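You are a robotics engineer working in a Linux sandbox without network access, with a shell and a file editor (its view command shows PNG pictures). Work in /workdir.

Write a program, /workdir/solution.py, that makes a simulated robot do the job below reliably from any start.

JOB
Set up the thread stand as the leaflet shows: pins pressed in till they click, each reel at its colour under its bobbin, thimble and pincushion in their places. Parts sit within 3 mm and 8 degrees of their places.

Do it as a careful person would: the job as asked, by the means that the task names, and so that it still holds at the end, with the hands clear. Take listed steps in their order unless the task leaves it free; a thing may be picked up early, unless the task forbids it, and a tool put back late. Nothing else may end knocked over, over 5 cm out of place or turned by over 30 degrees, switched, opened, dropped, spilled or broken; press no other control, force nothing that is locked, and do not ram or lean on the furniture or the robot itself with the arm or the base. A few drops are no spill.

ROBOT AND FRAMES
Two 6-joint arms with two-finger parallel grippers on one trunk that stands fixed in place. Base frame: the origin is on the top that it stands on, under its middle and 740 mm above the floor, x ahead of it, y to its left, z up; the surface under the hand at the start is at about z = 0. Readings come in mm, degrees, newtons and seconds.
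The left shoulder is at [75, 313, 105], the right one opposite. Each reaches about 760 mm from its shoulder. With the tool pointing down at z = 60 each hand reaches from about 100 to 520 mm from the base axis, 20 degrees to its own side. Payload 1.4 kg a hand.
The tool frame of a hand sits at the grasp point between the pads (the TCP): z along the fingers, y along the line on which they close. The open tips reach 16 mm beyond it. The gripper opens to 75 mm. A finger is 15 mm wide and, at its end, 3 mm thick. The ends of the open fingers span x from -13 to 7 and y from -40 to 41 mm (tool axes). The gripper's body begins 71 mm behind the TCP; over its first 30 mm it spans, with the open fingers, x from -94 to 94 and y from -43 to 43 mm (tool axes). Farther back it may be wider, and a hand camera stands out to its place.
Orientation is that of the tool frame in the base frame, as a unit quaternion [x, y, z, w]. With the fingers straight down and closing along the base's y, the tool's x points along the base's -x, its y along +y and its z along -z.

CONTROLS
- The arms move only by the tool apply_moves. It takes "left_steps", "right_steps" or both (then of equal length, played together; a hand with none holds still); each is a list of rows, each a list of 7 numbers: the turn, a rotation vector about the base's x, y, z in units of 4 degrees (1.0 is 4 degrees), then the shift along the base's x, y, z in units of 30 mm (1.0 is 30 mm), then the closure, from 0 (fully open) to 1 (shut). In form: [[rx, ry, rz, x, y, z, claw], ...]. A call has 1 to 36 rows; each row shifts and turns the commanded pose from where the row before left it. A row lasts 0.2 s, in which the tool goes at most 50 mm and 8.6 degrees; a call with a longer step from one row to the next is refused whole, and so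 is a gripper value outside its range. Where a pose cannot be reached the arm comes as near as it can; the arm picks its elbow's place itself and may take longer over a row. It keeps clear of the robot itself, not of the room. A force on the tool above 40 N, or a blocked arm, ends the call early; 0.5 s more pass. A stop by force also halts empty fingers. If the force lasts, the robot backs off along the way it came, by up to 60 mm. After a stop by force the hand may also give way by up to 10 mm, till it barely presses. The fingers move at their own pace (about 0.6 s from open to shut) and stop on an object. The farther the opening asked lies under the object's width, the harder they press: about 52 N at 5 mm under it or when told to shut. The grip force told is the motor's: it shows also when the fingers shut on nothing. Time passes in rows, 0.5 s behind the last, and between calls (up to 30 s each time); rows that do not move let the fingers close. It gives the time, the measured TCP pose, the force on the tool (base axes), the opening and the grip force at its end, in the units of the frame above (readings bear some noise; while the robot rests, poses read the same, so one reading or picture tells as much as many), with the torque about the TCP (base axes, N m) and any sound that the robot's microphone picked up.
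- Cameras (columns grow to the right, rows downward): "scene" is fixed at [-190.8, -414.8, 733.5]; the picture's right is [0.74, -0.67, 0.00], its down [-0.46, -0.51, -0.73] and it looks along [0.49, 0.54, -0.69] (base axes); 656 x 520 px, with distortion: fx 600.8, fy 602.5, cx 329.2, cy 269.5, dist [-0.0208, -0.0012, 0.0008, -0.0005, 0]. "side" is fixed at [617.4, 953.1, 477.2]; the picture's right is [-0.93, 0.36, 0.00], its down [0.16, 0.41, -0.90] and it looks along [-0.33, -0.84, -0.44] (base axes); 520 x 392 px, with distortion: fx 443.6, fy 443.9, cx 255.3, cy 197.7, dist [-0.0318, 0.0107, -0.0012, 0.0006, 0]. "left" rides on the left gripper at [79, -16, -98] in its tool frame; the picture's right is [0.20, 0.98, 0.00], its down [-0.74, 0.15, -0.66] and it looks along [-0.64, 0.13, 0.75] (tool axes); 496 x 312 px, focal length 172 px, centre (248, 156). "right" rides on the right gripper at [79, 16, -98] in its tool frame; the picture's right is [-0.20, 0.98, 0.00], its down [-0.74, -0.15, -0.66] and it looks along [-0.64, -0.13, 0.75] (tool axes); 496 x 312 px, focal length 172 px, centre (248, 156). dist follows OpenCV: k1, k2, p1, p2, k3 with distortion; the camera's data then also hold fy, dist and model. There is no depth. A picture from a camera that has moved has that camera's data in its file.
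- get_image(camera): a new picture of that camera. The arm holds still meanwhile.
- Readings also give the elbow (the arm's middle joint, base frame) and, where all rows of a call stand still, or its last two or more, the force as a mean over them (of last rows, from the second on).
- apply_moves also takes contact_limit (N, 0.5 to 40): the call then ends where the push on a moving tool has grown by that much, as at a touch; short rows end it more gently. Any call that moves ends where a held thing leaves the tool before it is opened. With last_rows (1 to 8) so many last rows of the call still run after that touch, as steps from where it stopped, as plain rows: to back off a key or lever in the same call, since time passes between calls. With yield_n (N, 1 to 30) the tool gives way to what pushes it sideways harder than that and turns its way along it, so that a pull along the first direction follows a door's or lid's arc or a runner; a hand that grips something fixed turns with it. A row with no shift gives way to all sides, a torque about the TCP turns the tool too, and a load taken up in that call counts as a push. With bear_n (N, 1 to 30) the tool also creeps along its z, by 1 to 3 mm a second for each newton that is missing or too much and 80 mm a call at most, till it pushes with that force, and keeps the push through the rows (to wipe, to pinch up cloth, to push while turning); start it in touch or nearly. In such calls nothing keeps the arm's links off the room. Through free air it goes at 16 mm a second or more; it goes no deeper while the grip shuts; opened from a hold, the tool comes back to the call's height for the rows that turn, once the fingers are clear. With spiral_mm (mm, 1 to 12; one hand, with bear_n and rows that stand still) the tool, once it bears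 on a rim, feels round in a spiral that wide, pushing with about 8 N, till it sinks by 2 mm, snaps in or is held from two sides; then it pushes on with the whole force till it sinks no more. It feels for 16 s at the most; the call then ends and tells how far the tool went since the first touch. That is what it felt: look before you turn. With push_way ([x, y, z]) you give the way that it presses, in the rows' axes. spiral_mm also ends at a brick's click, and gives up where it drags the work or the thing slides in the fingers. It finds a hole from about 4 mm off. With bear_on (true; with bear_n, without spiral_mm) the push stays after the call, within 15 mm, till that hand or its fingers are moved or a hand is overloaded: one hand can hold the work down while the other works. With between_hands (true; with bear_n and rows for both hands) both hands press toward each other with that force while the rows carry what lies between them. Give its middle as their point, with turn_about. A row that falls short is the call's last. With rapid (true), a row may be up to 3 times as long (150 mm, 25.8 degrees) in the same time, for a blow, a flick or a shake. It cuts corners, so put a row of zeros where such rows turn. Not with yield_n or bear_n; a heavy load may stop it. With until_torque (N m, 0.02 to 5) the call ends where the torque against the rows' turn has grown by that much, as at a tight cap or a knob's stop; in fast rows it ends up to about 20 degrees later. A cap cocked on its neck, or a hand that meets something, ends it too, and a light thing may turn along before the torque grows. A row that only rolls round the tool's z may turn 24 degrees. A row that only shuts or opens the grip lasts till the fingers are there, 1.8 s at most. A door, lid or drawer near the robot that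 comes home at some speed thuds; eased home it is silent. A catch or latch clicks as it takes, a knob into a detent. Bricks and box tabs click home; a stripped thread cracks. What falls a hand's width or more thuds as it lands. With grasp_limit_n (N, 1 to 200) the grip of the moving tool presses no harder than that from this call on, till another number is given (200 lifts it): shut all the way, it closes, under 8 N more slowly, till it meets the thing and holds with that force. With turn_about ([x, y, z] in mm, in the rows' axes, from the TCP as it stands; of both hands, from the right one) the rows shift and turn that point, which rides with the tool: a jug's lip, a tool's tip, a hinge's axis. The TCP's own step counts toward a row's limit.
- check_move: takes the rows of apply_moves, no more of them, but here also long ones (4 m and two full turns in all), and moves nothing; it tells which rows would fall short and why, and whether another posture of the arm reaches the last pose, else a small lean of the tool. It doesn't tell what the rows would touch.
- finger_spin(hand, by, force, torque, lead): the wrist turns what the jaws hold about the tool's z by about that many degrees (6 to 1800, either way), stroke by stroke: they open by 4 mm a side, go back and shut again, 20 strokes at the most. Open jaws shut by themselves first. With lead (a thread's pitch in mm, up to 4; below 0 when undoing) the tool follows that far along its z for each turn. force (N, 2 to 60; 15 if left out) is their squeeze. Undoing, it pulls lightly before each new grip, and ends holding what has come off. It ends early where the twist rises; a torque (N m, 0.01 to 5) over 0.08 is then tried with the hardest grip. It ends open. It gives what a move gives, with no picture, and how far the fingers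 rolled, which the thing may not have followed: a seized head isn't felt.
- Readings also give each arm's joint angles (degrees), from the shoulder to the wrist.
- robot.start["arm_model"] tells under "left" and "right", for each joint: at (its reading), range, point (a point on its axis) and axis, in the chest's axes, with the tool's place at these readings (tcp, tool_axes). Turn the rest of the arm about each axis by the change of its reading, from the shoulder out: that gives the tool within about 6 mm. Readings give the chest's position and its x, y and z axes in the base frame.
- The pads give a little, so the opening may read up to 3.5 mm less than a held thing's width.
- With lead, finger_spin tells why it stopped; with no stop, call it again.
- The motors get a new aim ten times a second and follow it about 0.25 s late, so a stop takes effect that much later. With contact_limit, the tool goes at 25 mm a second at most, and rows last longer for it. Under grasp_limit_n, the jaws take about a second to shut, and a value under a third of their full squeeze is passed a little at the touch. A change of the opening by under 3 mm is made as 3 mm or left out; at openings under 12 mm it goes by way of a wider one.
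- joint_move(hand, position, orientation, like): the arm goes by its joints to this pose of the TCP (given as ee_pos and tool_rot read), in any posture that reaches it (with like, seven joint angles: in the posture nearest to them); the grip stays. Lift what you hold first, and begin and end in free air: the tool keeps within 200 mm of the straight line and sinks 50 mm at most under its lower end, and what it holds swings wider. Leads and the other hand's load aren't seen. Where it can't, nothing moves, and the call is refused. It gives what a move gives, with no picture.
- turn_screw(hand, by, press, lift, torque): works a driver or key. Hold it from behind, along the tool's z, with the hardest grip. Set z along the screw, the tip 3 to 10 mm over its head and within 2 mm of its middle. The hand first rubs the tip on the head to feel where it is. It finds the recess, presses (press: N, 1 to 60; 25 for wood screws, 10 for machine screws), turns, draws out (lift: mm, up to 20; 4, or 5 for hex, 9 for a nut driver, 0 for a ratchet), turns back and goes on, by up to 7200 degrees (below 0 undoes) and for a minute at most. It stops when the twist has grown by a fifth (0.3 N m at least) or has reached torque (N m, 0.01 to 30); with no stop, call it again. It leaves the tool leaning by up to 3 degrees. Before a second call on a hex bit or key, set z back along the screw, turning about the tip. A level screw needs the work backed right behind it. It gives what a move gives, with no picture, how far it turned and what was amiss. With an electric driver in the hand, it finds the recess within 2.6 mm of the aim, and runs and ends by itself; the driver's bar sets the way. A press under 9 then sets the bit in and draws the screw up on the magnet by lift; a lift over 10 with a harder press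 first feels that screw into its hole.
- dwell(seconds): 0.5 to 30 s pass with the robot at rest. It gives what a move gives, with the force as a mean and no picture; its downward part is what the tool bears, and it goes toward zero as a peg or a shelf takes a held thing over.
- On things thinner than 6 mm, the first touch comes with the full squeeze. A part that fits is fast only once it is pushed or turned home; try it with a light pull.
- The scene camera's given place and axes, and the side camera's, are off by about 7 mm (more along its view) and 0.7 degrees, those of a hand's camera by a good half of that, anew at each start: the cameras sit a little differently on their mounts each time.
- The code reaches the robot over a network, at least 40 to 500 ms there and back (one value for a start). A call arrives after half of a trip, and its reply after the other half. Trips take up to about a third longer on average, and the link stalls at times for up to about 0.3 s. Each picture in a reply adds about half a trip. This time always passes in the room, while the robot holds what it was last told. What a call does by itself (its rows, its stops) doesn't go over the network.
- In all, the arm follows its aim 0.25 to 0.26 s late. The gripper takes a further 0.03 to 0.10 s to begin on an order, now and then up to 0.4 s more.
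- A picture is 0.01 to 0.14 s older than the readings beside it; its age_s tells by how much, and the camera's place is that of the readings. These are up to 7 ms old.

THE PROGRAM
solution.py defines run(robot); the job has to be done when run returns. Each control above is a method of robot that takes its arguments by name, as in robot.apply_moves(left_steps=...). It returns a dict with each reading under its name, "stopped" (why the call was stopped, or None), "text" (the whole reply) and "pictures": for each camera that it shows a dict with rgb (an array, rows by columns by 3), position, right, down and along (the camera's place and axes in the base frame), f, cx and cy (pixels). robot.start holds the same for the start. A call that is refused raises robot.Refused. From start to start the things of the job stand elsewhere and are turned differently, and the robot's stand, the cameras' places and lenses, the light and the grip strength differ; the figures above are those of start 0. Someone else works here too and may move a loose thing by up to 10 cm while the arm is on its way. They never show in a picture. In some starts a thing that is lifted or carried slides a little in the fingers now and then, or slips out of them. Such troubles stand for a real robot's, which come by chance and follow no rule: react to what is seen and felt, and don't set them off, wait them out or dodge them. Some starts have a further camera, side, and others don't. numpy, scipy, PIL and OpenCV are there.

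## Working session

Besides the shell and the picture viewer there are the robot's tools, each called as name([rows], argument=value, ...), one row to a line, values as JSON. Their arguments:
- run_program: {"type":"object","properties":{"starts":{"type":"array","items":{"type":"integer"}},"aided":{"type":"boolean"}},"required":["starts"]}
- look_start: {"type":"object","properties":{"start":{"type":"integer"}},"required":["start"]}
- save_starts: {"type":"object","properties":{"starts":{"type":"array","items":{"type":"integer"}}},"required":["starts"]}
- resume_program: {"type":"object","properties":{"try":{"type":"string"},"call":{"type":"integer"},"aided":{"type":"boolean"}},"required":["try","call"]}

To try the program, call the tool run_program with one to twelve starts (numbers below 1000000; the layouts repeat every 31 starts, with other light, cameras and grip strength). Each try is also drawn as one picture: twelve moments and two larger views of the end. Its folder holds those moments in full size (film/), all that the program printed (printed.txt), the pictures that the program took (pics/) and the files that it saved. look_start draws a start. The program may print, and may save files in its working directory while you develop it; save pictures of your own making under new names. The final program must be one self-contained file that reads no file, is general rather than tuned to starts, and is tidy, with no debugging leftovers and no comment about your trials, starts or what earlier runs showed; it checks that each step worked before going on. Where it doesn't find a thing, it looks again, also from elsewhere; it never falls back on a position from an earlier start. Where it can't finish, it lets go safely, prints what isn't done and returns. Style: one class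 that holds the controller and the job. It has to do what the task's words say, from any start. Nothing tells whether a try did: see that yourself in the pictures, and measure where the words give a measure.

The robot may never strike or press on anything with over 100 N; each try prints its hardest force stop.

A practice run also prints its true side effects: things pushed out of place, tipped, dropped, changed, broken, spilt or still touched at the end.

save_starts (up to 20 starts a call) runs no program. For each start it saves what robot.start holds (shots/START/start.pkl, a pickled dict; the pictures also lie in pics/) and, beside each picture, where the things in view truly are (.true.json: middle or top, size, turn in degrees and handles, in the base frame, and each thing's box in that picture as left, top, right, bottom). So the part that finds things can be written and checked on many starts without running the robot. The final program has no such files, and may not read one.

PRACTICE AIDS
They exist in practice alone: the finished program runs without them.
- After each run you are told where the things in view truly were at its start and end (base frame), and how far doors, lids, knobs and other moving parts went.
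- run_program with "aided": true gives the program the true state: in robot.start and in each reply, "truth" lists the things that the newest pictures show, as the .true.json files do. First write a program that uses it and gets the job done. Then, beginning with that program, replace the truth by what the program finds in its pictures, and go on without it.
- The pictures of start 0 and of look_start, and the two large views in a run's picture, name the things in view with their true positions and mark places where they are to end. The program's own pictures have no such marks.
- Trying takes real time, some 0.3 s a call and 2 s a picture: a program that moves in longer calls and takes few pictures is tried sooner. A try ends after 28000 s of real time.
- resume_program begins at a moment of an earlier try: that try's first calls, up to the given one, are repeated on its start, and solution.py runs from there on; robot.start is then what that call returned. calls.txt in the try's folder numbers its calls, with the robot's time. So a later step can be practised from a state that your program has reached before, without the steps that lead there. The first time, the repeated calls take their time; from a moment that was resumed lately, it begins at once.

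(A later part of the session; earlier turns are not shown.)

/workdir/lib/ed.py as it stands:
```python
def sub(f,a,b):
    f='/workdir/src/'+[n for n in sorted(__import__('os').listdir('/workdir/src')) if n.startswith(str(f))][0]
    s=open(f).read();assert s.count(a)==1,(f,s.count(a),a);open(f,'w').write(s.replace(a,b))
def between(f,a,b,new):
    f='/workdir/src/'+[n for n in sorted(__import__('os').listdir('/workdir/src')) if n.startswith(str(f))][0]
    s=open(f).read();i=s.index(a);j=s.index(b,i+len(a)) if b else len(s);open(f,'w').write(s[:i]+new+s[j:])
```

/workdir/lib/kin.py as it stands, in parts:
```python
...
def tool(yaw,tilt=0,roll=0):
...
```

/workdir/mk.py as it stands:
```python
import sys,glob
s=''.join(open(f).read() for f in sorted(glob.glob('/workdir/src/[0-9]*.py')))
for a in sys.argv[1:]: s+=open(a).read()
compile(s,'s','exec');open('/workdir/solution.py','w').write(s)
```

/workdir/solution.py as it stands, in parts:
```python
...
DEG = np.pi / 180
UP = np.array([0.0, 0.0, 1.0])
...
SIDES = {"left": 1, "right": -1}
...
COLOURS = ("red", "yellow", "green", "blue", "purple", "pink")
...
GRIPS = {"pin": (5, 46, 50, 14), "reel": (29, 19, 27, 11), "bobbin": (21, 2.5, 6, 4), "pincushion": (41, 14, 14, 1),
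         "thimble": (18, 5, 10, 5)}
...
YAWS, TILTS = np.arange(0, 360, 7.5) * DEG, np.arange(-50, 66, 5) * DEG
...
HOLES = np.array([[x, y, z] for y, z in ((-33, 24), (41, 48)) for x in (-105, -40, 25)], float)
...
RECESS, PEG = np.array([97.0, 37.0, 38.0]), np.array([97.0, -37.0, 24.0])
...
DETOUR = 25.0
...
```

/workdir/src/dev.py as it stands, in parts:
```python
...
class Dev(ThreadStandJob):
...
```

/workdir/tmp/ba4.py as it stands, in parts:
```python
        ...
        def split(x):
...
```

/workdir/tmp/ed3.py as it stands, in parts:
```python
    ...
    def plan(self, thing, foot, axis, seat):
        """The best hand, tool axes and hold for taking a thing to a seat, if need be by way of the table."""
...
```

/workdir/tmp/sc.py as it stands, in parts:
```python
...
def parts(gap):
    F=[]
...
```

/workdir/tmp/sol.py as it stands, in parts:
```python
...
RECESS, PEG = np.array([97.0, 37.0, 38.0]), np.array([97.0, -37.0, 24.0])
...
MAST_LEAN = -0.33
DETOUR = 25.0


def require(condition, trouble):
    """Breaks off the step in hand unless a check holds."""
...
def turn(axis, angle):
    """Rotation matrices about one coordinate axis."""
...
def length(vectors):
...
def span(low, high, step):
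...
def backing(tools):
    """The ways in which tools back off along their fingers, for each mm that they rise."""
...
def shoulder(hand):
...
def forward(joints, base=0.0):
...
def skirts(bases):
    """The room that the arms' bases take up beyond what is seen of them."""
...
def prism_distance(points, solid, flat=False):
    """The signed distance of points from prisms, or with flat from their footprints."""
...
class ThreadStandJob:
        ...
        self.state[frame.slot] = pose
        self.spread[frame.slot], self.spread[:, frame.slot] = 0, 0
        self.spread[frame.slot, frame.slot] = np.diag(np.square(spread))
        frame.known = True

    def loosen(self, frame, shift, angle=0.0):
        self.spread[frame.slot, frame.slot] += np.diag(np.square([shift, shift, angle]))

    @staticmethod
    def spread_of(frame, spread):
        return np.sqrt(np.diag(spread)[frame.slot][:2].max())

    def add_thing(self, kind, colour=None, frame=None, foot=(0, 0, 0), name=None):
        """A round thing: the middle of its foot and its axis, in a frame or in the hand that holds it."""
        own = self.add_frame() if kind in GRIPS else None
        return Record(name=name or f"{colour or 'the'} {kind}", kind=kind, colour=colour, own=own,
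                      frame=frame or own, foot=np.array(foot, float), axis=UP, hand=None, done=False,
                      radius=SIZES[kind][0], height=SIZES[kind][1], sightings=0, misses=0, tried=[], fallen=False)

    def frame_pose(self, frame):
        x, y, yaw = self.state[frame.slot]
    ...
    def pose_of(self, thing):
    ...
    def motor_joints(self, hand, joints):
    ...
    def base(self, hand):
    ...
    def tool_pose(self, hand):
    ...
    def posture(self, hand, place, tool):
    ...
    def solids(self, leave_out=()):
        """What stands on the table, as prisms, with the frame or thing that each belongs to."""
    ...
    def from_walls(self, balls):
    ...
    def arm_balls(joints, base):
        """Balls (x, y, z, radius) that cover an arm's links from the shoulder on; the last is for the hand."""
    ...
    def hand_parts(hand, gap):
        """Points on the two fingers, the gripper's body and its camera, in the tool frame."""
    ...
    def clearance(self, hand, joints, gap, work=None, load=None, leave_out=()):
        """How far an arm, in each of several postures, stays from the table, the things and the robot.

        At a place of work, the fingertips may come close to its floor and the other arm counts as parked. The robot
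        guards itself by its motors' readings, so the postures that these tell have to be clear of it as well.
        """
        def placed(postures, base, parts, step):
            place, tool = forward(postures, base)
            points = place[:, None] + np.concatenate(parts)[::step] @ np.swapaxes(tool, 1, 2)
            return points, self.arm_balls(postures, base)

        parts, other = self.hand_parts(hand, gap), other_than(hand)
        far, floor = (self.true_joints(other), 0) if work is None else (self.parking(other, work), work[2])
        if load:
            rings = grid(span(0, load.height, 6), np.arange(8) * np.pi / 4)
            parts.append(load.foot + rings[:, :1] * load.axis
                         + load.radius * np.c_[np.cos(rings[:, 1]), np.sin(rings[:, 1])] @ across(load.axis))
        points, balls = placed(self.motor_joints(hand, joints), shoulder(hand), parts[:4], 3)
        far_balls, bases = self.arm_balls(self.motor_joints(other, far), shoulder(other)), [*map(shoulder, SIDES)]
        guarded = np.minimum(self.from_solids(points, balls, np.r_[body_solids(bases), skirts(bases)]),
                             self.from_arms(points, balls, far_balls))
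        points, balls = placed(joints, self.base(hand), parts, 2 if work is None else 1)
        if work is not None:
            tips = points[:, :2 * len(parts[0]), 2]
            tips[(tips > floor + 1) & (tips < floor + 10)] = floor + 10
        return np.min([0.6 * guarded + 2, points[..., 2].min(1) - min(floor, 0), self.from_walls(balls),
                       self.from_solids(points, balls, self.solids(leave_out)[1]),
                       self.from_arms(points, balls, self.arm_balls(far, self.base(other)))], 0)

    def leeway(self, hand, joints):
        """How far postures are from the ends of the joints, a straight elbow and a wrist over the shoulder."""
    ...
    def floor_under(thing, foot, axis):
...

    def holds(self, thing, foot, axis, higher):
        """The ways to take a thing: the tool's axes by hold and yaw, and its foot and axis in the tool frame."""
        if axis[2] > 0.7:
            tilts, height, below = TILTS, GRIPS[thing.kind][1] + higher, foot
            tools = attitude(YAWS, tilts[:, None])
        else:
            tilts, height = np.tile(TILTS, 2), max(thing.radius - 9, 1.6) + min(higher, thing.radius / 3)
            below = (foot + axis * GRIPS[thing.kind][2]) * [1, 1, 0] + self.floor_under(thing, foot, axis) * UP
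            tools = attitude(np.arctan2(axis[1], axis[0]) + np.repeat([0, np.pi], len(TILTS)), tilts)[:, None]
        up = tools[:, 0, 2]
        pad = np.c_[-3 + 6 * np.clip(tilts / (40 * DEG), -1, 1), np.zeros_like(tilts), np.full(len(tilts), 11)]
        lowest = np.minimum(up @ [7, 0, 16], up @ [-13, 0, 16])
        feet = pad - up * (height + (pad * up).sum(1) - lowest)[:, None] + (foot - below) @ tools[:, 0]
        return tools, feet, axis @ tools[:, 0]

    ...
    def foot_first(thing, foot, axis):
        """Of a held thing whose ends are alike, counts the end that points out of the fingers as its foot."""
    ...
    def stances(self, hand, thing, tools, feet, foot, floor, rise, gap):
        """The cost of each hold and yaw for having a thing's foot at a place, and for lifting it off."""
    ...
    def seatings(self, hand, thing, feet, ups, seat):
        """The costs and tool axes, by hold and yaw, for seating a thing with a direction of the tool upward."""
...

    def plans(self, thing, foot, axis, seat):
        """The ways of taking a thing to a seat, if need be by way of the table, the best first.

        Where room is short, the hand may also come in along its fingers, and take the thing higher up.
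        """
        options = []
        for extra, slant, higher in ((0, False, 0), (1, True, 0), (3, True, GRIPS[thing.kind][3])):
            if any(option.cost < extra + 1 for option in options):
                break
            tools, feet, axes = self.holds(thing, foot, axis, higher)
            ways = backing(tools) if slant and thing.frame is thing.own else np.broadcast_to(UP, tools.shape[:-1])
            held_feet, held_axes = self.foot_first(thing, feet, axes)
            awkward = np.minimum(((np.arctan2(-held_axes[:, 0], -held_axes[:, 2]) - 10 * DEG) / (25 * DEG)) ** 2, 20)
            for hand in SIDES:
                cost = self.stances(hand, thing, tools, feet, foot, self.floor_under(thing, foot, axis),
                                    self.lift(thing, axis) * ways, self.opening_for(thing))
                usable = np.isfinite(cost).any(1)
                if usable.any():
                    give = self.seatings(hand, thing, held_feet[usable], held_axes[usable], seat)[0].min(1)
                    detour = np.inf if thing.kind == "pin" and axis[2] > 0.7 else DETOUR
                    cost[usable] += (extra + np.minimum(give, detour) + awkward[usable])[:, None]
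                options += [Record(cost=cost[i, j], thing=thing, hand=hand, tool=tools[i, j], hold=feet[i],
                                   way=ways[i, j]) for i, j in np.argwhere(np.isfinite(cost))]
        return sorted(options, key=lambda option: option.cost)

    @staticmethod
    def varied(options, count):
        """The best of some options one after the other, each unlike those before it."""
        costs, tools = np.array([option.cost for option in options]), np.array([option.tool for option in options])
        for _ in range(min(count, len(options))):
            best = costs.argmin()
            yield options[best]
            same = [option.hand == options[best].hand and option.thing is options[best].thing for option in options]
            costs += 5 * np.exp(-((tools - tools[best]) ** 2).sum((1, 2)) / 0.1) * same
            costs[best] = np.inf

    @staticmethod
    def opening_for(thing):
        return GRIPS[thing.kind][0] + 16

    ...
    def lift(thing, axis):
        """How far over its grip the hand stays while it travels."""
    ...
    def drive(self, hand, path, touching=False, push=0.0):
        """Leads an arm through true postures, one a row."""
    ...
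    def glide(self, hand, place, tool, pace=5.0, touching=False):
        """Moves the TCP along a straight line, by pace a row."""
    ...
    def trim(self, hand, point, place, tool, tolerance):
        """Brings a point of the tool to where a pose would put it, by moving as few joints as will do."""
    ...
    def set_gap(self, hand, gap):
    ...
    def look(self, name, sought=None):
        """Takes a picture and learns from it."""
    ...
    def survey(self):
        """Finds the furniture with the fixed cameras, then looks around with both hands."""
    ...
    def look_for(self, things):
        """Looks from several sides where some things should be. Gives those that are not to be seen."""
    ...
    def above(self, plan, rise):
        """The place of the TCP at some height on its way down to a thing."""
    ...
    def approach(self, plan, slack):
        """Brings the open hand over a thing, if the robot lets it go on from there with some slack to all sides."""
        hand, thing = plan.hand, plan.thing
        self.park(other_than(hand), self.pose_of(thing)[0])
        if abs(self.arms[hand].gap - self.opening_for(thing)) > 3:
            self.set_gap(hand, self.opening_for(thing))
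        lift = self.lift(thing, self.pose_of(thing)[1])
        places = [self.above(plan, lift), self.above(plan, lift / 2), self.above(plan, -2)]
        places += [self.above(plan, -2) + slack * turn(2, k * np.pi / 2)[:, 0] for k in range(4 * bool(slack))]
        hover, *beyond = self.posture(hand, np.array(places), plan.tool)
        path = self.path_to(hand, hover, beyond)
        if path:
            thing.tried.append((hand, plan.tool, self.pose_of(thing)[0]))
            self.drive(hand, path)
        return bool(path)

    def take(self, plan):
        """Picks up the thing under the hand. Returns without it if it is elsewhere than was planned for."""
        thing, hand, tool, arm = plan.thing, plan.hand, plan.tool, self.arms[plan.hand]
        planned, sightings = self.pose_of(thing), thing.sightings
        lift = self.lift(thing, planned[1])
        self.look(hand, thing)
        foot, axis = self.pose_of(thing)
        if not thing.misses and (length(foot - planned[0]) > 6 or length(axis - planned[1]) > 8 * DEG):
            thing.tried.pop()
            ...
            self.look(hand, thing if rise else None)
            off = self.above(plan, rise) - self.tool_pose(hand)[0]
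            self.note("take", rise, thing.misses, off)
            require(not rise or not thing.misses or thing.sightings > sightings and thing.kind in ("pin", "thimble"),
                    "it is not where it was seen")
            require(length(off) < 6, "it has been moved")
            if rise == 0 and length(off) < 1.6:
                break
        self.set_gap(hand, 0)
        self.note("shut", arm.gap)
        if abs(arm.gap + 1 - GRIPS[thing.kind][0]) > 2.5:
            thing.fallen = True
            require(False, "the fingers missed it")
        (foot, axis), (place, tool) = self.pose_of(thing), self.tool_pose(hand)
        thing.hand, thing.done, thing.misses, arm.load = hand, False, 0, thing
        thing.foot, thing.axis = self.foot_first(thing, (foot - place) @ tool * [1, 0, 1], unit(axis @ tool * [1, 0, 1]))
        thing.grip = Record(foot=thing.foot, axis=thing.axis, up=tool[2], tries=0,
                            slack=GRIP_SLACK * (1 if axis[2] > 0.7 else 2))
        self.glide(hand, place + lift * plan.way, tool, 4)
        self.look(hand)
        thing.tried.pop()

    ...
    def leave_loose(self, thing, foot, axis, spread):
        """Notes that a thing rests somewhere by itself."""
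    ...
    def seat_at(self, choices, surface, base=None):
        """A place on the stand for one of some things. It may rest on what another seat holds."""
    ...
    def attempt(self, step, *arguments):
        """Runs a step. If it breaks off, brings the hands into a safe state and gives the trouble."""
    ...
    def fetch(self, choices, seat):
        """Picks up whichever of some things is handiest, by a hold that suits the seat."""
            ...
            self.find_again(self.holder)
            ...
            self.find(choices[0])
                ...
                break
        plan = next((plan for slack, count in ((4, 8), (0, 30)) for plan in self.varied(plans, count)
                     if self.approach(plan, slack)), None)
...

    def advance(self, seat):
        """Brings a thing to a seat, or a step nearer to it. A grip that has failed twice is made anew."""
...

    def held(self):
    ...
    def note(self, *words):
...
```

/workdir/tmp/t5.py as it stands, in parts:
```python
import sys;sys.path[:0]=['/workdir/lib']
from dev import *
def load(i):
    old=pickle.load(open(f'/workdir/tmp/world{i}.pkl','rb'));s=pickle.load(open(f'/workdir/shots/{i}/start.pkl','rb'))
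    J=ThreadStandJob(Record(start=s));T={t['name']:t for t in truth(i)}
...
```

```bash
cd /workdir && grep -n 'opening_for' src/*.py | cut -c1-150 && cat > tmp/p3.py <<'E'
from ed import *
sub(2,'''    def holds(self, thing, foot, axis, higher):
        """The ways to take a thing: the tool's axes by hold and yaw, and its foot and axis in the tool frame."""
''','''    def holds(self, thing, foot, axis, higher, aside):
        """The ways to take a thing: the tool's axes by hold and yaw, and its foot and axis in the tool frame."""
''')
sub(2,'''        pad = np.c_[-3 + 6 * np.clip(tilts / (40 * DEG), -1, 1), np.zeros_like(tilts), np.full(len(tilts), 11)]
''','''        pad = np.clip(-3 + 6 * np.clip(tilts / (40 * DEG), -1, 1) + aside, -10, 4)[:, None] * [1, 0, 0] + 11 * UP
''')
sub(2,'''        Where room is short, the hand may also come in along its fingers, and take the thing higher up.
''','''        Where room is short, the hand opens less, comes in along its fingers, and takes the thing higher up or
        with the edge of its pads.
''')
sub(2,'''        for extra, slant, higher in ((0, False, 0), (1, True, 0), (3, True, GRIPS[thing.kind][3])):
            if any(option.cost < extra + 1 for option in options):
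                break
            tools, feet, axes = self.holds(thing, foot, axis, higher)
            ways = backing(tools) if slant and thing.frame is thing.own else np.broadcast_to(UP, tools.shape[:-1])
''','''        for extra, spare, higher, aside in ((0, 16, 0, 0), (1, 14, 0, 0), (3, 10, 1, 0), (6, 10, 0, 8), (6, 10, 0, -8)):
            if any(option.cost < extra + 1 for option in options):
                break
            tools, feet, axes = self.holds(thing, foot, axis, higher * GRIPS[thing.kind][3], aside)
            ways = backing(tools) if extra and thing.frame is thing.own else np.broadcast_to(UP, tools.shape[:-1])
            gap = GRIPS[thing.kind][0] + spare
''')
sub(2,"self.lift(thing, axis) * ways, self.opening_for(thing))","self.lift(thing, axis) * ways, gap)")
sub(2,"way=ways[i, j]) for","way=ways[i, j], gap=gap) for")
sub(2,'''    @staticmethod
    def opening_for(thing):
        return GRIPS[thing.kind][0] + 16

''','')
sub(5,'''        if abs(self.arms[hand].gap - self.opening_for(thing)) > 3:
            self.set_gap(hand, self.opening_for(thing))
''','''        if abs(self.arms[hand].opening - plan.gap) > 3:
            self.set_gap(hand, plan.gap)
''')
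E
PYTHONPATH=lib python tmp/p3.py; cat > tmp/t6.py <<'E'
import sys;sys.path[:0]=['/workdir/lib','/workdir/tmp']
from t5 import *
for a in sys.argv[1:]:
    i,nm=a.split(':');J=load(int(i));t=next(t for t in J.parts if nm in t.name)
    k=COLOURS.index(t.colour) if t.colour else 0
    seat=J.seat_at([t],PEG if t.kind=='thimble' else HOLES[k]);t0=time.time()
    P=J.plans(t,*J.pose_of(t),seat);print(a,J.pose_of(t)[0],len(P),round(time.time()-t0))
    for p in J.varied(P,6) if P else []:
        q=J.posture(p.hand,J.above(p,0),p.tool)
        print('  %.1f'%p.cost,p.hand,'tilt %d yaw %d'%(np.degrees(np.arctan2(-p.tool[2,0],-p.tool[2,2])),np.degrees(np.arctan2(-p.tool[0,1],p.tool[1,1]))),p.hold.round(1),p.gap,(q/DEG).round(0),J.clearance(p.hand,q[None],p.gap,J.pose_of(t)[0],None,[t]))
E
python tmp/t6.py '17:green bobbin' 20:thimble 25:thimble '9:green bobbin'
```

```text
src/2_room.py:246:                                    self.lift(thing, axis) * ways, self.opening_for(thing))
src/2_room.py:268:    def opening_for(thing):
src/5_job.py:116:        if abs(self.arms[hand].gap - self.opening_for(thing)) > 3:
src/5_job.py:117:            self.set_gap(hand, self.opening_for(thing))
17:green bobbin [ 108. -365.    0.] 0 3
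20:thimble [121. 365.   0.] 110 7
  9.4 left tilt -25 yaw -14 [-11.9   0.   22. ] 32 [ 13.  -7.  55. -26.  11. -25.] [3.86]
  11.7 left tilt -14 yaw 75 [-0.8  0.  24.4] 28 [ 62. -10.  53. -28.  -3.  13.] [4.73]
  10.1 left tilt -25 yaw -22 [-5.3  0.  25.1] 28 [  7.  -7.  56. -27.  12. -27.] [6.55]
  13.3 left tilt -29 yaw 67 [-7.5  0.  24.9] 28 [ 59.   7.  46. -23.  -4.   7.] [4.7]
  14.9 left tilt -14 yaw 97 [-9.6  0.  27.3] 28 [ 72. -16.  56. -26.  -6.  25.] [1.98]
  12.4 left tilt -5 yaw 75 [ 3.   0.  22.4] 28 [ 59. -22.  58. -31.  -1.  16.] [3.99]
25:thimble [127. 255.   0.] 11 5
  12.9 right tilt 45 yaw 127 [14.6  0.  22.6] 28 [ 76.  46. -21. -58.  34.  42.] [3.43]
  12.9 right tilt 45 yaw 127 [11.  0. 19.] 34 [ 76.  47. -20. -59.  34.  42.] [2.16]
  15.0 right tilt 40 yaw 135 [ 5.6  0.  23.7] 28 [ 76.  53. -34. -42.  33.  52.] [3.65]
  15.2 right tilt 45 yaw 119 [11.  0. 19.] 32 [ 77.  44. -14. -66.  29.  34.] [1.61]
  15.3 right tilt 50 yaw 127 [15.5  0.  21.5] 28 [ 75.  44. -14. -66.  38.  40.] [2.72]
  17.3 right tilt 45 yaw 135 [14.6  0.  22.6] 28 [ 75.  51. -29. -48.  38.  51.] [1.72]
9:green bobbin [ 111. -232.    0.] 34 5
  9.8 right tilt -14 yaw 0 [-0.2  0.  22. ] 31 [ 26. -15.  57. -29.   6. -25.] [6.22]
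  10.3 right tilt -5 yaw 14 [ 3.2  0.  19.9] 31 [ 37. -25.  60. -31.   2. -22.] [5.24]
  12.2 right tilt -5 yaw 22 [ 3.2  0.  19.9] 31 [ 41. -24.  59. -31.   2. -18.] [4.13]
  12.8 right tilt -20 yaw -7 [-2.2  0.  22.6] 31 [ 20. -11.  57. -28.   9. -26.] [4.63]
  9.9 right tilt -10 yaw 7 [ 1.7  0.  21.1] 31 [ 32. -20.  58. -30.   4. -24.] [5.77]
  17.0 right tilt -35 yaw 0 [-8.2  0.  22.4] 31 [ 20.   8.  49. -24.  11. -17.] [3.6]
```

```bash
cd /workdir && cat > tmp/t7.py <<'E'
import sys;sys.path[:0]=['/workdir/lib','/workdir/tmp']
from t5 import *
J=load(17);t=J.bobbins[2];foot,axis=J.pose_of(t);hand='right';R=[]
print([(p.name,J.pose_of(p)[0].round()) for p in J.parts if p.frame.known and length(J.pose_of(p)[0]-foot)<170], J.bounds.round(), J.base(hand))
for higher,aside in((4,0),(0,8),(0,-8),(4,8),(4,-8)):
    tools,feet,axes=J.holds(t,foot,axis,higher,aside)
    places=foot-(tools@feet[:,None,:,None])[...,0];q=J.posture(hand,places,tools);ok=J.leeway(hand,q)>2.5*DEG
    c=J.clearance(hand,q[ok],31,foot,None,[t])
    for k in np.argsort(-c)[:3]:
        i,j=np.argwhere(ok)[k];qq=q[i,j][None];parts=J.hand_parts(hand,31);o=[]
        for post,base,S in((qq,J.base(hand),J.solids([t])[1]),(J.motor_joints(hand,qq),shoulder(hand),skirts([shoulder(hand)]))):
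            pl,tl=forward(post,base);o.append([prism_distance((pl+p@tl[0].T)[:,None],S).min().round(1) for p in parts])
        print(higher,aside,'tilt',round(TILTS[i]/DEG),'yaw',YAWS[j]/DEG,'c %.1f'%c[k],(qq[0]/DEG).round(),np.array(o).tolist(),J.from_walls(J.arm_balls(qq,J.base(hand))).round())
E
python tmp/t7.py | cut -c1-230
```

```text
[('green bobbin', array([ 108., -365.,    0.])), ('blue bobbin', array([ 150., -422.,    0.])), ('purple bobbin', array([ 196., -430.,    0.])), ('pink bobbin', array([ 274., -391.,    0.]))] [783. 831. 851. 859. 822. 811. 788. 72
4 0 tilt -15 yaw 0.0 c -2.5 [-27. -19.  59. -27.  -7.  26.] [[5.1, 5.1, 13.4, -2.4], [-4.7, -3.7, 32.8, 77.7]] [357.]
4 0 tilt -20 yaw 7.499999999999999 c -4.2 [-20. -14.  58. -26.  -9.  26.] [[-4.2, 6.5, 4.8, 3.7], [-8.0, -2.5, 31.5, 83.1]] [360.]
4 0 tilt -40 yaw 262.5 c -4.6 [-82.  13.  47. -21.  10. -12.] [[9.7, 1.5, 34.4, 40.3], [19.8, -13.3, 38.8, 95.6]] [228.]
0 8 tilt -40 yaw 322.5 c -2.8 [-44.  17.  43. -20.  -4.   5.] [[6.1, -4.9, -0.5, 34.5], [9.1, -6.7, 57.1, 94.3]] [247.]
0 8 tilt -40 yaw 330.0 c -2.8 [-39.  16.  44. -20.  -6.   7.] [[12.9, -4.9, -0.5, 32.0], [6.8, -4.8, 58.5, 93.5]] [251.]
0 8 tilt -40 yaw 337.5 c -2.8 [-34.  16.  44. -21.  -7.   9.] [[11.6, -2.6, 0.2, 28.4], [4.4, -4.2, 59.5, 92.7]] [258.]
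0 -8 tilt -40 yaw 322.5 c -4.6 [-44.  16.  45. -20.  -4.   5.] [[6.4, -4.7, -0.5, 28.2], [3.7, -12.3, 51.6, 93.0]] [254.]
0 -8 tilt -40 yaw 315.0 c -4.7 [-49.  16.  44. -20.  -2.   3.] [[-4.9, -3.6, -0.5, 29.5], [6.6, -13.8, 50.0, 93.7]] [252.]
0 -8 tilt -20 yaw 7.499999999999999 c -4.9 [-21. -14.  59. -27.  -9.  27.] [[-4.0, 2.1, 0.8, 2.6], [-9.8, -6.2, 26.1, 78.2]] [361.]
4 8 tilt -40 yaw 322.5 c -1.7 [-44.  16.  43. -19.  -4.   5.] [[6.1, -0.9, 3.5, 36.1], [9.2, -6.7, 59.5, 98.2]] [247.]
4 8 tilt -40 yaw 315.0 c -2.0 [-48.  16.  42. -19.  -2.   3.] [[-4.4, -0.9, 3.5, 37.4], [11.5, -8.9, 57.9, 98.9]] [245.]
4 8 tilt -40 yaw 307.5 c -2.1 [-53.  17.  42. -19.  -1.   1.] [[-4.3, 1.5, 3.6, 38.2], [13.8, -10.8, 56.3, 99.4]] [242.]
4 -8 tilt -20 yaw 0.0 c -3.7 [-25. -13.  58. -26.  -8.  24.] [[4.7, 4.7, 4.9, 3.2], [-9.5, -6.4, 33.2, 82.7]] [353.]
4 -8 tilt -40 yaw 262.5 c -4.7 [-82.  13.  47. -21.  10. -12.] [[9.6, 1.5, 33.8, 39.9], [19.8, -13.2, 38.4, 95.2]] [229.]
4 -8 tilt -25 yaw 7.499999999999999 c -4.8 [-19.  -9.  57. -25. -11.  24.] [[-4.6, 6.3, -4.2, 7.6], [-11.8, -4.8, 31.9, 83.9]] [350.]
```

```bash
cd /workdir && PYTHONPATH=lib python - <<'E'
from ed import *
sub(2,"0.6 * guarded + 2,","0.45 * guarded + 4.5,")
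E
sed -i 's/    k=COLOURS.index/    for u in J.bobbins:\n        if u is not t: u.own.known=False\n    k=COLOURS.index/' tmp/t6.py; python tmp/t6.py '17:green bobbin' 20:thimble 25:thimble
```

```text
17:green bobbin [ 108. -365.    0.] 0 4
20:thimble [121. 365.   0.] 211 7
  7.1 left tilt -14 yaw 75 [-8.3  0.  22.4] 34 [ 61. -12.  55. -28.  -4.  14.] [3.96]
  7.2 left tilt -29 yaw -22 [-13.5   0.   21.5] 32 [  6.  -3.  55. -26.  14. -26.] [5.46]
  9.2 left tilt -14 yaw 97 [-9.6  0.  27.3] 28 [ 72. -16.  56. -26.  -6.  25.] [4.48]
  8.8 left tilt -29 yaw 67 [-13.5   0.   21.5] 34 [ 59.   6.  47. -23.  -4.   7.] [3.95]
  7.5 left tilt -5 yaw 75 [-4.7  0.  21.7] 34 [ 58. -25.  59. -30.  -1.  17.] [3.48]
  10.1 left tilt -35 yaw 82 [-15.    0.   20.7] 34 [ 69.  10.  46. -22.  -8.  11.] [3.68]
25:thimble [127. 255.   0.] 13 6
  9.2 right tilt 45 yaw 127 [14.6  0.  22.6] 28 [ 76.  46. -21. -58.  34.  42.] [5.45]
  9.4 right tilt 45 yaw 127 [11.  0. 19.] 34 [ 76.  47. -20. -59.  34.  42.] [3.67]
  16.0 left tilt -35 yaw -105 [-17.9   0.   24.8] 28 [-80.   1.  54. -23.  14. -21.] [2.52]
  10.4 right tilt 45 yaw 127 [11.  0. 19.] 32 [ 76.  47. -20. -59.  34.  42.] [3.67]
  15.0 right tilt 40 yaw 135 [ 5.6  0.  23.7] 28 [ 76.  53. -34. -42.  33.  52.] [3.65]
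  14.3 right tilt 45 yaw 119 [11.  0. 19.] 34 [ 77.  44. -14. -66.  29.  34.] [1.61]
```

```bash
cd /workdir && sed -i 's/^print(\[(p.name.*/for u in J.bobbins: u.own.known=u is t/' tmp/t7.py && sed -i 's/J.from_walls(J.arm_balls(qq,J.base(hand))).round()/J.from_arms((forward(qq,J.base(hand))[0]+np.concatenate(parts)@tl[0].T)[None],J.arm_balls(qq,J.base(hand)),J.arm_balls(J.parking("left"),J.base("left"))).round(),J.leeway(hand,J.posture(hand,places[i,j]+49.5*backing(tools[i,j]),tools[i,j])).round(2)/' tmp/t7.py && python tmp/t7.py | cut -c1-200
```

```text
4 0 tilt -40 yaw 262.5 c -0.5 [-82.  13.  47. -21.  10. -12.] [[19.8, 1.5, 52.1, 40.3], [19.8, -13.3, 38.8, 95.6]] [23.] 0.06
4 0 tilt -25 yaw 255.0 c -0.7 [-84.  -6.  54. -25.   9. -19.] [[18.8, 1.5, 34.0, 28.9], [15.4, -14.0, 28.4, 89.0]] [11.] 0.17
4 0 tilt -25 yaw 262.5 c -0.7 [-80.  -5.  53. -25.   7. -16.] [[22.0, 1.5, 40.6, 23.3], [20.0, -13.2, 32.6, 89.9]] [16.] 0.17
0 8 tilt -35 yaw 300.0 c 0.4 [-58.  12.  45. -22.   1.  -2.] [[19.2, -2.5, 65.3, 26.5], [16.3, -12.3, 50.6, 92.6]] [2.] 0.09
0 8 tilt -35 yaw 292.5 c -0.8 [-63.  12.  45. -22.   3.  -4.] [[21.0, -2.5, 63.6, 27.8], [18.3, -12.3, 48.9, 93.0]] [5.] 0.1
0 8 tilt -5 yaw 277.5 c -1.0 [-67. -24.  60. -31.   1. -15.] [[22.9, -2.5, 37.9, 0.6], [23.0, -12.2, 29.2, 60.2]] [2.] 0.27
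0 -8 tilt -35 yaw 247.50000000000003 c -0.9 [-91.   5.  53. -25.  12. -18.] [[10.6, -2.5, 36.0, 37.4], [10.7, -14.1, 22.7, 87.0]] [17.] 0.13
0 -8 tilt -20 yaw 255.0 c -1.0 [-82. -12.  58. -27.   8. -22.] [[18.6, -2.5, 24.9, 25.7], [15.7, -13.4, 22.2, 82.7]] [5.] 0.2
0 -8 tilt -25 yaw 255.0 c -1.0 [-84.  -6.  56. -26.   9. -20.] [[17.4, -2.5, 31.1, 27.6], [15.5, -13.8, 23.4, 84.5]] [11.] 0.18
4 8 tilt -40 yaw 300.0 c 0.2 [-58.  17.  42. -19.   1.  -1.] [[21.8, 1.5, 66.1, 39.0], [16.0, -13.3, 54.5, 99.7]] [3.] 0.03
4 8 tilt -40 yaw 307.5 c 0.0 [-53.  17.  42. -19.  -1.   1.] [[20.4, 1.5, 63.1, 38.2], [13.8, -10.8, 56.3, 99.4]] [0.] 0.03
4 8 tilt -35 yaw 300.0 c -0.0 [-58.  11.  44. -21.   1.  -2.] [[21.4, 1.5, 68.5, 28.5], [16.3, -12.6, 53.5, 96.6]] [0.] 0.08
4 -8 tilt -40 yaw 262.5 c -0.5 [-82.  13.  47. -21.  10. -12.] [[19.9, 1.5, 51.7, 39.9], [19.8, -13.2, 38.4, 95.2]] [23.] 0.07
4 -8 tilt -30 yaw 262.5 c -0.7 [-80.   1.  52. -24.   8. -15.] [[21.7, 1.5, 43.8, 27.2], [20.0, -14.1, 33.4, 91.0]] [19.] 0.14
4 -8 tilt -25 yaw 262.5 c -0.7 [-79.  -5.  54. -25.   8. -17.] [[22.4, 1.5, 37.7, 22.8], [20.1, -14.0, 30.6, 88.7]] [13.] 0.16
```

```bash
cd /workdir && sed -e 's/for higher,aside in(.*/for higher,aside in((0,8),):/' -e 's/for k in np.argsort(-c)\[:3\]:/for k in [k for k,(i,j) in enumerate(np.argwhere(ok)) if j in (0,47,46) and i%2 and i<10]:/' tmp/t7.py > tmp/t8.py; python tmp/t8.py | cut -c1-200
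```

```text
0 8 tilt -45 yaw 0.0 c -11.5 [-18.  18.  46. -21. -13.  13.] [[7.8, 7.8, 0.8, 27.7], [-2.1, -1.1, 57.4, 92.9]] [-4.] 0.04
0 8 tilt -45 yaw 345.0 c -11.5 [-28.  20.  43. -19.  -9.   9.] [[10.3, 4.1, 20.0, 35.6], [2.1, -2.8, 62.8, 94.7]] [-1.] 0.02
0 8 tilt -45 yaw 352.5 c -11.5 [-23.  19.  45. -20. -11.  11.] [[8.9, 6.2, 10.6, 31.6], [-0.1, -2.8, 61.4, 93.7]] [-3.] 0.03
0 8 tilt -35 yaw 0.0 c -9.8 [-20.   7.  50. -24. -11.  16.] [[6.9, 6.9, 0.8, 11.9], [-1.4, -0.3, 49.9, 89.6]] [-10.] 0.13
0 8 tilt -35 yaw 345.0 c -10.6 [-29.   9.  48. -23.  -8.  12.] [[9.6, 5.1, 21.6, 15.2], [2.8, -4.9, 56.8, 89.6]] [-10.] 0.11
0 8 tilt -35 yaw 352.5 c -11.1 [-24.   8.  49. -23. -10.  14.] [[8.5, 5.6, 11.5, 13.2], [0.7, -2.7, 53.7, 89.6]] [-11.] 0.12
0 8 tilt -25 yaw 0.0 c -10.9 [-22.  -4.  54. -27.  -9.  20.] [[6.0, 6.0, 1.1, 3.6], [0.6, 1.6, 42.8, 83.7]] [-11.] 0.19
0 8 tilt -25 yaw 345.0 c -22.9 [-31.  -2.  52. -26.  -7.  15.] [[7.7, 3.7, 24.3, 3.6], [4.7, -3.1, 49.3, 83.7]] [-23.] 0.18
0 8 tilt -25 yaw 352.5 c -17.6 [-26.  -3.  53. -26.  -8.  17.] [[6.6, 5.3, 13.7, 3.6], [2.6, -0.8, 46.4, 83.7]] [-18.] 0.19
0 8 tilt -15 yaw 0.0 c -6.6 [-25. -16.  58. -28.  -6.  25.] [[3.7, 3.7, 9.5, -5.2], [3.0, 4.0, 35.4, 73.6]] [-7.] 0.23
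0 8 tilt -15 yaw 345.0 c -23.2 [-33. -14.  56. -29.  -5.  18.] [[7.3, 2.7, 28.8, -6.4], [7.1, -0.7, 41.3, 73.6]] [-23.] 0.24
0 8 tilt -15 yaw 352.5 c -14.7 [-29. -15.  57. -28.  -6.  21.] [[5.4, 2.7, 18.7, -6.4], [5.0, 1.6, 38.7, 73.6]] [-15.] 0.23
0 8 tilt -5 yaw 0.0 c -9.0 [-31. -28.  62. -29.  -3.  31.] [[4.6, 4.6, 16.0, -1.6], [5.4, 6.4, 27.6, 59.7]] [-9.] 0.25
0 8 tilt -5 yaw 345.0 c -18.4 [-37. -26.  61. -30.  -2.  22.] [[8.7, -0.1, 28.7, -16.8], [9.4, 1.6, 32.6, 59.6]] [-19.] 0.27
0 8 tilt -5 yaw 352.5 c -9.6 [-34. -27.  61. -30.  -2.  26.] [[6.6, 2.2, 22.3, -9.6], [7.4, 4.0, 30.3, 59.7]] [-9.] 0.26
```

```bash
cd /workdir && cat > tmp/p4.py <<'E'
from ed import *
between(2,"    def plans(self","    @staticmethod\n    def varied",'''    def plans(self, thing, foot, axis, seat):
        """The ways of taking a thing to a seat, if need be by way of the table, the best first.

        Where room is short, the hand opens less, comes in along its fingers, and takes the thing higher up or
        with the edge of its pads.
        """
        options, (width, _, _, higher) = [], GRIPS[thing.kind]
        for extra, spare, *hold in ((0, 16, 0, 0), (1, 14, 0, 0), (3, 10, higher, 0), (6, 10, 0, 8), (6, 10, 0, -8)):
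            if any(option.cost < extra + 1 for option in options):
                break
            tools, feet, axes = self.holds(thing, foot, axis, *hold)
            held_feet, held_axes = self.foot_first(thing, feet, axes)
            awkward = np.minimum(((np.arctan2(-held_axes[:, 0], -held_axes[:, 2]) - 10 * DEG) / (25 * DEG)) ** 2, 20)
            for hand in SIDES:
                found = self.reaches(hand, thing, foot, axis, tools, feet, width + spare, extra > 0)
                rows, onward = sorted({option.row for option in found}), np.zeros(len(feet))
                if rows:
                    onward[rows] = self.seatings(hand, thing, held_feet[rows], held_axes[rows], seat)[0].min(1)
                onward = np.minimum(onward, np.inf if thing.kind == "pin" and axis[2] > 0.7 else DETOUR) + awkward
                for option in found:
                    option.cost += extra + onward[option.row]
                options += [option for option in found if np.isfinite(option.cost)]
        return sorted(options, key=lambda option: option.cost)

    def reaches(self, hand, thing, foot, axis, tools, feet, gap, slant):
        """Those of some holds that a hand can get to, straight down or on a slant."""
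        ways = backing(tools) if slant and thing.frame is thing.own else np.broadcast_to(UP, tools.shape[:-1])
        cost = self.stances(hand, thing, tools, feet, foot, self.floor_under(thing, foot, axis),
                            self.lift(thing, axis) * ways, gap)
        return [Record(cost=cost[i, j], thing=thing, hand=hand, row=i, tool=tools[i, j], hold=feet[i], way=ways[i, j],
                       gap=gap) for i, j in np.argwhere(np.isfinite(cost))]

    def touches(self, thing):
        """The ways of setting a corner of the shut fingers on the middle of a standing thing's top."""
        foot = self.pose_of(thing)[0]
        tools, feet, _ = self.holds(thing, foot, UP, thing.height - GRIPS[thing.kind][1], np.where(TILTS > 0, 8, -8))
        return [option for hand in SIDES for option in self.reaches(hand, thing, foot, UP, tools, feet, 0, True)]

''')
between(5,"    def take(self, plan):","        self.set_gap(hand, 0)",'''    def descend(self, plan):
        """Lowers the hand to the thing under it. Tells if it did, which it does not if the plan no longer fits."""
        thing, hand, tool = plan.thing, plan.hand, plan.tool
        planned, sightings = self.pose_of(thing), thing.sightings
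        self.look(hand, thing)
        foot, axis = self.pose_of(thing)
        if not thing.misses and (length(foot - planned[0]) > 6 or length(axis - planned[1]) > 8 * DEG):
            thing.tried.pop()
            return False
        require(thing.misses < 2, "it is not where it was seen")
        for rise in (min(self.lift(thing, axis) - 6, thing.height + 6 - GRIPS[thing.kind][1] * axis[2]), 0, 0, 0):
            self.glide(hand, self.above(plan, rise), tool)
            self.trim(hand, plan.hold, self.above(plan, rise), tool, 1.2)
            self.look(hand, thing if rise else None)
            off = self.above(plan, rise) - self.tool_pose(hand)[0]
            self.note("take", rise, thing.misses, off)
            require(not rise or not thing.misses or thing.sightings > sightings and thing.kind in ("pin", "thimble"),
                    "it is not where it was seen")
            require(length(off) < 6, "it has been moved")
            if rise == 0 and length(off) < 1.6:
                break
        return True

    def drag(self, plan):
        """Draws the thing under the shut fingers to where it has more room."""
        thing, hand, foot = plan.thing, plan.hand, self.pose_of(plan.thing)[0]
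        steps = turn(2, YAWS)[:, None, :, 0] * np.r_[0, 0, span(0, 55, 5), 55, 55][:, None]
        joints = np.nan_to_num(self.posture(hand, self.above(plan, 0) + steps, plan.tool))
        room = prism_distance((foot + steps)[..., None, :], self.solids([thing])[1], flat=True).min(-1)
        clear = np.array([self.clearance(hand, path, 0, foot, None, [thing]) for path in joints])
        score = np.minimum(room, 50).mean(1) + 2 * np.minimum(clear, 8).mean(1)
        best = np.argmax(np.where(self.leeway(hand, joints).min(1) > 0, score, -np.inf))
        self.note("drag", steps[best, -1], room[best].round(), clear[best].round())
        self.leave_loose(thing, foot + steps[best, -1] / 2, UP, 15)
        self.drive(hand, joints[best], True, DRAG_PUSH * np.r_[0.5, np.ones(steps.shape[1] - 3), 0.5, 0])
        self.glide(hand, self.tool_pose(hand)[0] + 35 * plan.way, plan.tool, touching=True)
        self.look(hand, thing)
        self.note("dragged", foot, self.pose_of(thing)[0], thing.misses)

    def take(self, plan):
        """Picks up the thing between the fingers."""
        thing, hand, arm = plan.thing, plan.hand, self.arms[plan.hand]
''')
sub(5,"self.glide(hand, place + lift * plan.way, tool, 4)","self.glide(hand, place + self.lift(thing, axis) * plan.way, tool, 4)")
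sub(0,"DETOUR = 25.0\n","DETOUR = 25.0\nDRAG_PUSH = 3.5\n")
between(6,"        plan = next((plan for","    def advance(",'''        plan = self.first_allowed(plans)
        if not plan and choices[0].kind == "bobbin" and choices[0].axis[2] > 0.7:
            plan = self.first_allowed(self.touches(choices[0]))
        if not plan:
            self.look_for(choices[:1])
            require(False, "no hand can take it")
        self.note("plan", plan.thing.name, plan.cost, plan.hand, plan.tool[:, 2], plan.way, plan.gap, *self.pose_of(plan.thing))
        if self.descend(plan):
            (self.take if plan.gap else self.drag)(plan)

    def first_allowed(self, plans):
        """Approaches by the best plan that the robot allows, and gives it."""
        return next((plan for slack, count in ((4, 8), (0, 24)) for plan in self.varied(plans, count)
                     if self.approach(plan, slack)), None)

''')
E
PYTHONPATH=lib python tmp/p4.py; cat >> tmp/t6.py <<'E'
    P=J.touches(t);print('touches',len(P))
    for p in J.varied(P,6):
        q=J.posture(p.hand,J.above(p,0),p.tool)
        print('  %.1f'%p.cost,p.hand,'tilt %d yaw %d'%(np.degrees(np.arctan2(-p.tool[2,0],-p.tool[2,2])),np.degrees(np.arctan2(-p.tool[0,1],p.tool[1,1]))),p.hold.round(1),p.gap,(q/DEG).round(0),J.clearance(p.hand,q[None],p.gap,J.pose_of(t)[0],None,[t]))
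E
python tmp/t6.py '17:green bobbin' '9:green bobbin'; grep -n 'opening == 0' src/*.py
```

```text
17:green bobbin [ 108. -365.    0.] 0 4
touches 27
  3.7 right tilt -25 yaw -97 [-17.5   0.   27.1] 0 [-79.  -6.  53. -23.   8. -17.] [5.35]
  4.6 right tilt -14 yaw -82 [-14.6   0.   28. ] 0 [-69. -16.  56. -25.   4. -14.] [4.77]
  5.0 right tilt -35 yaw -82 [-20.2   0.   25.6] 0 [-72.   8.  47. -20.   6.  -9.] [4.98]
  6.0 right tilt -29 yaw -112 [-18.9   0.   26.4] 0 [-90.  -3.  54. -23.  11. -20.] [4.04]
  5.4 right tilt -29 yaw -75 [-18.9   0.   26.4] 0 [-67.   2.  49. -21.   4.  -7.] [4.35]
  4.4 right tilt -35 yaw -97 [-20.2   0.   25.6] 0 [-81.   6.  49. -21.   9. -13.] [5.16]
9:green bobbin [ 111. -232.    0.] 115 6
  8.5 right tilt -14 yaw 0 [-0.2  0.  22. ] 31 [ 26. -15.  57. -29.   6. -25.] [7.51]
  9.5 right tilt -5 yaw 14 [ 3.2  0.  19.9] 31 [ 37. -25.  60. -31.   2. -22.] [5.78]
  11.5 right tilt -29 yaw 0 [-12.3   0.   19.3] 37 [ 22.   1.  53. -26.  11. -19.] [2.99]
  11.6 right tilt -14 yaw 22 [-0.2  0.  22. ] 31 [ 38. -11.  55. -29.   4. -15.] [5.]
  12.6 right tilt -25 yaw -14 [-4.3  0.  22.8] 31 [ 13.  -7.  56. -27.  12. -26.] [5.13]
  14.4 right tilt -40 yaw 14 [-17.3   0.   20.9] 31 [ 29.  14.  46. -20.   9. -11.] [4.41]
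touches 36
  3.4 left tilt 50 yaw -75 [17.4  0.  22.3] 0 [-87.  30.  12. -91.   9.   8.] [5.5]
  7.3 right tilt -40 yaw -22 [-21.4   0.   24.6] 0 [  5.   6.  54. -22.  17. -21.] [3.66]
  9.2 right tilt -14 yaw 29 [-14.6   0.   28. ] 0 [ 42. -15.  55. -25.   3. -12.] [2.59]
  9.9 right tilt -29 yaw -7 [-18.9   0.   26.4] 0 [ 18.  -3.  54. -23.  12. -22.] [2.35]
  7.2 left tilt 50 yaw -82 [17.4  0.  22.3] 0 [-85.  30.  13. -92.   2.   2.] [3.45]
  9.9 left tilt 55 yaw -59 [18.2  0.  20.9] 0 [-91.  31.  13. -95.  25.  19.] [2.43]
src/6_work.py:38:        if not arm.load and arm.opening == 0:
```

```bash
cd /workdir && cat > tmp/x_tight.py <<'E'
def main(s):
    s.survey()
    for t in s.parts[6:]:
        p=s.pose_of(t)[0]
        if t.frame.known and (length(p)<97 or min(length(p-shoulder(h)) for h in SIDES)<96):
            seat=s.seat_at([t],PEG if t.kind=='thimble' else RECESS if t.kind=='pincushion' else HOLES[COLOURS.index(t.colour)])
            for k in range(6):
                tr=s.attempt(s.fetch,[t],seat)
                if s.held(): break
            print(t.name,p.round(),'tries',k+1,'held',bool(s.held()),tr)
            for _ in range(3):
                if s.held(): print('  aside',s.attempt(s.set_aside,t,seat),s.pose_of(t)[0].round())
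Dev.main=main
E
python mk.py src/dev.py tmp/x_tight.py
```

```text
(no output)
```

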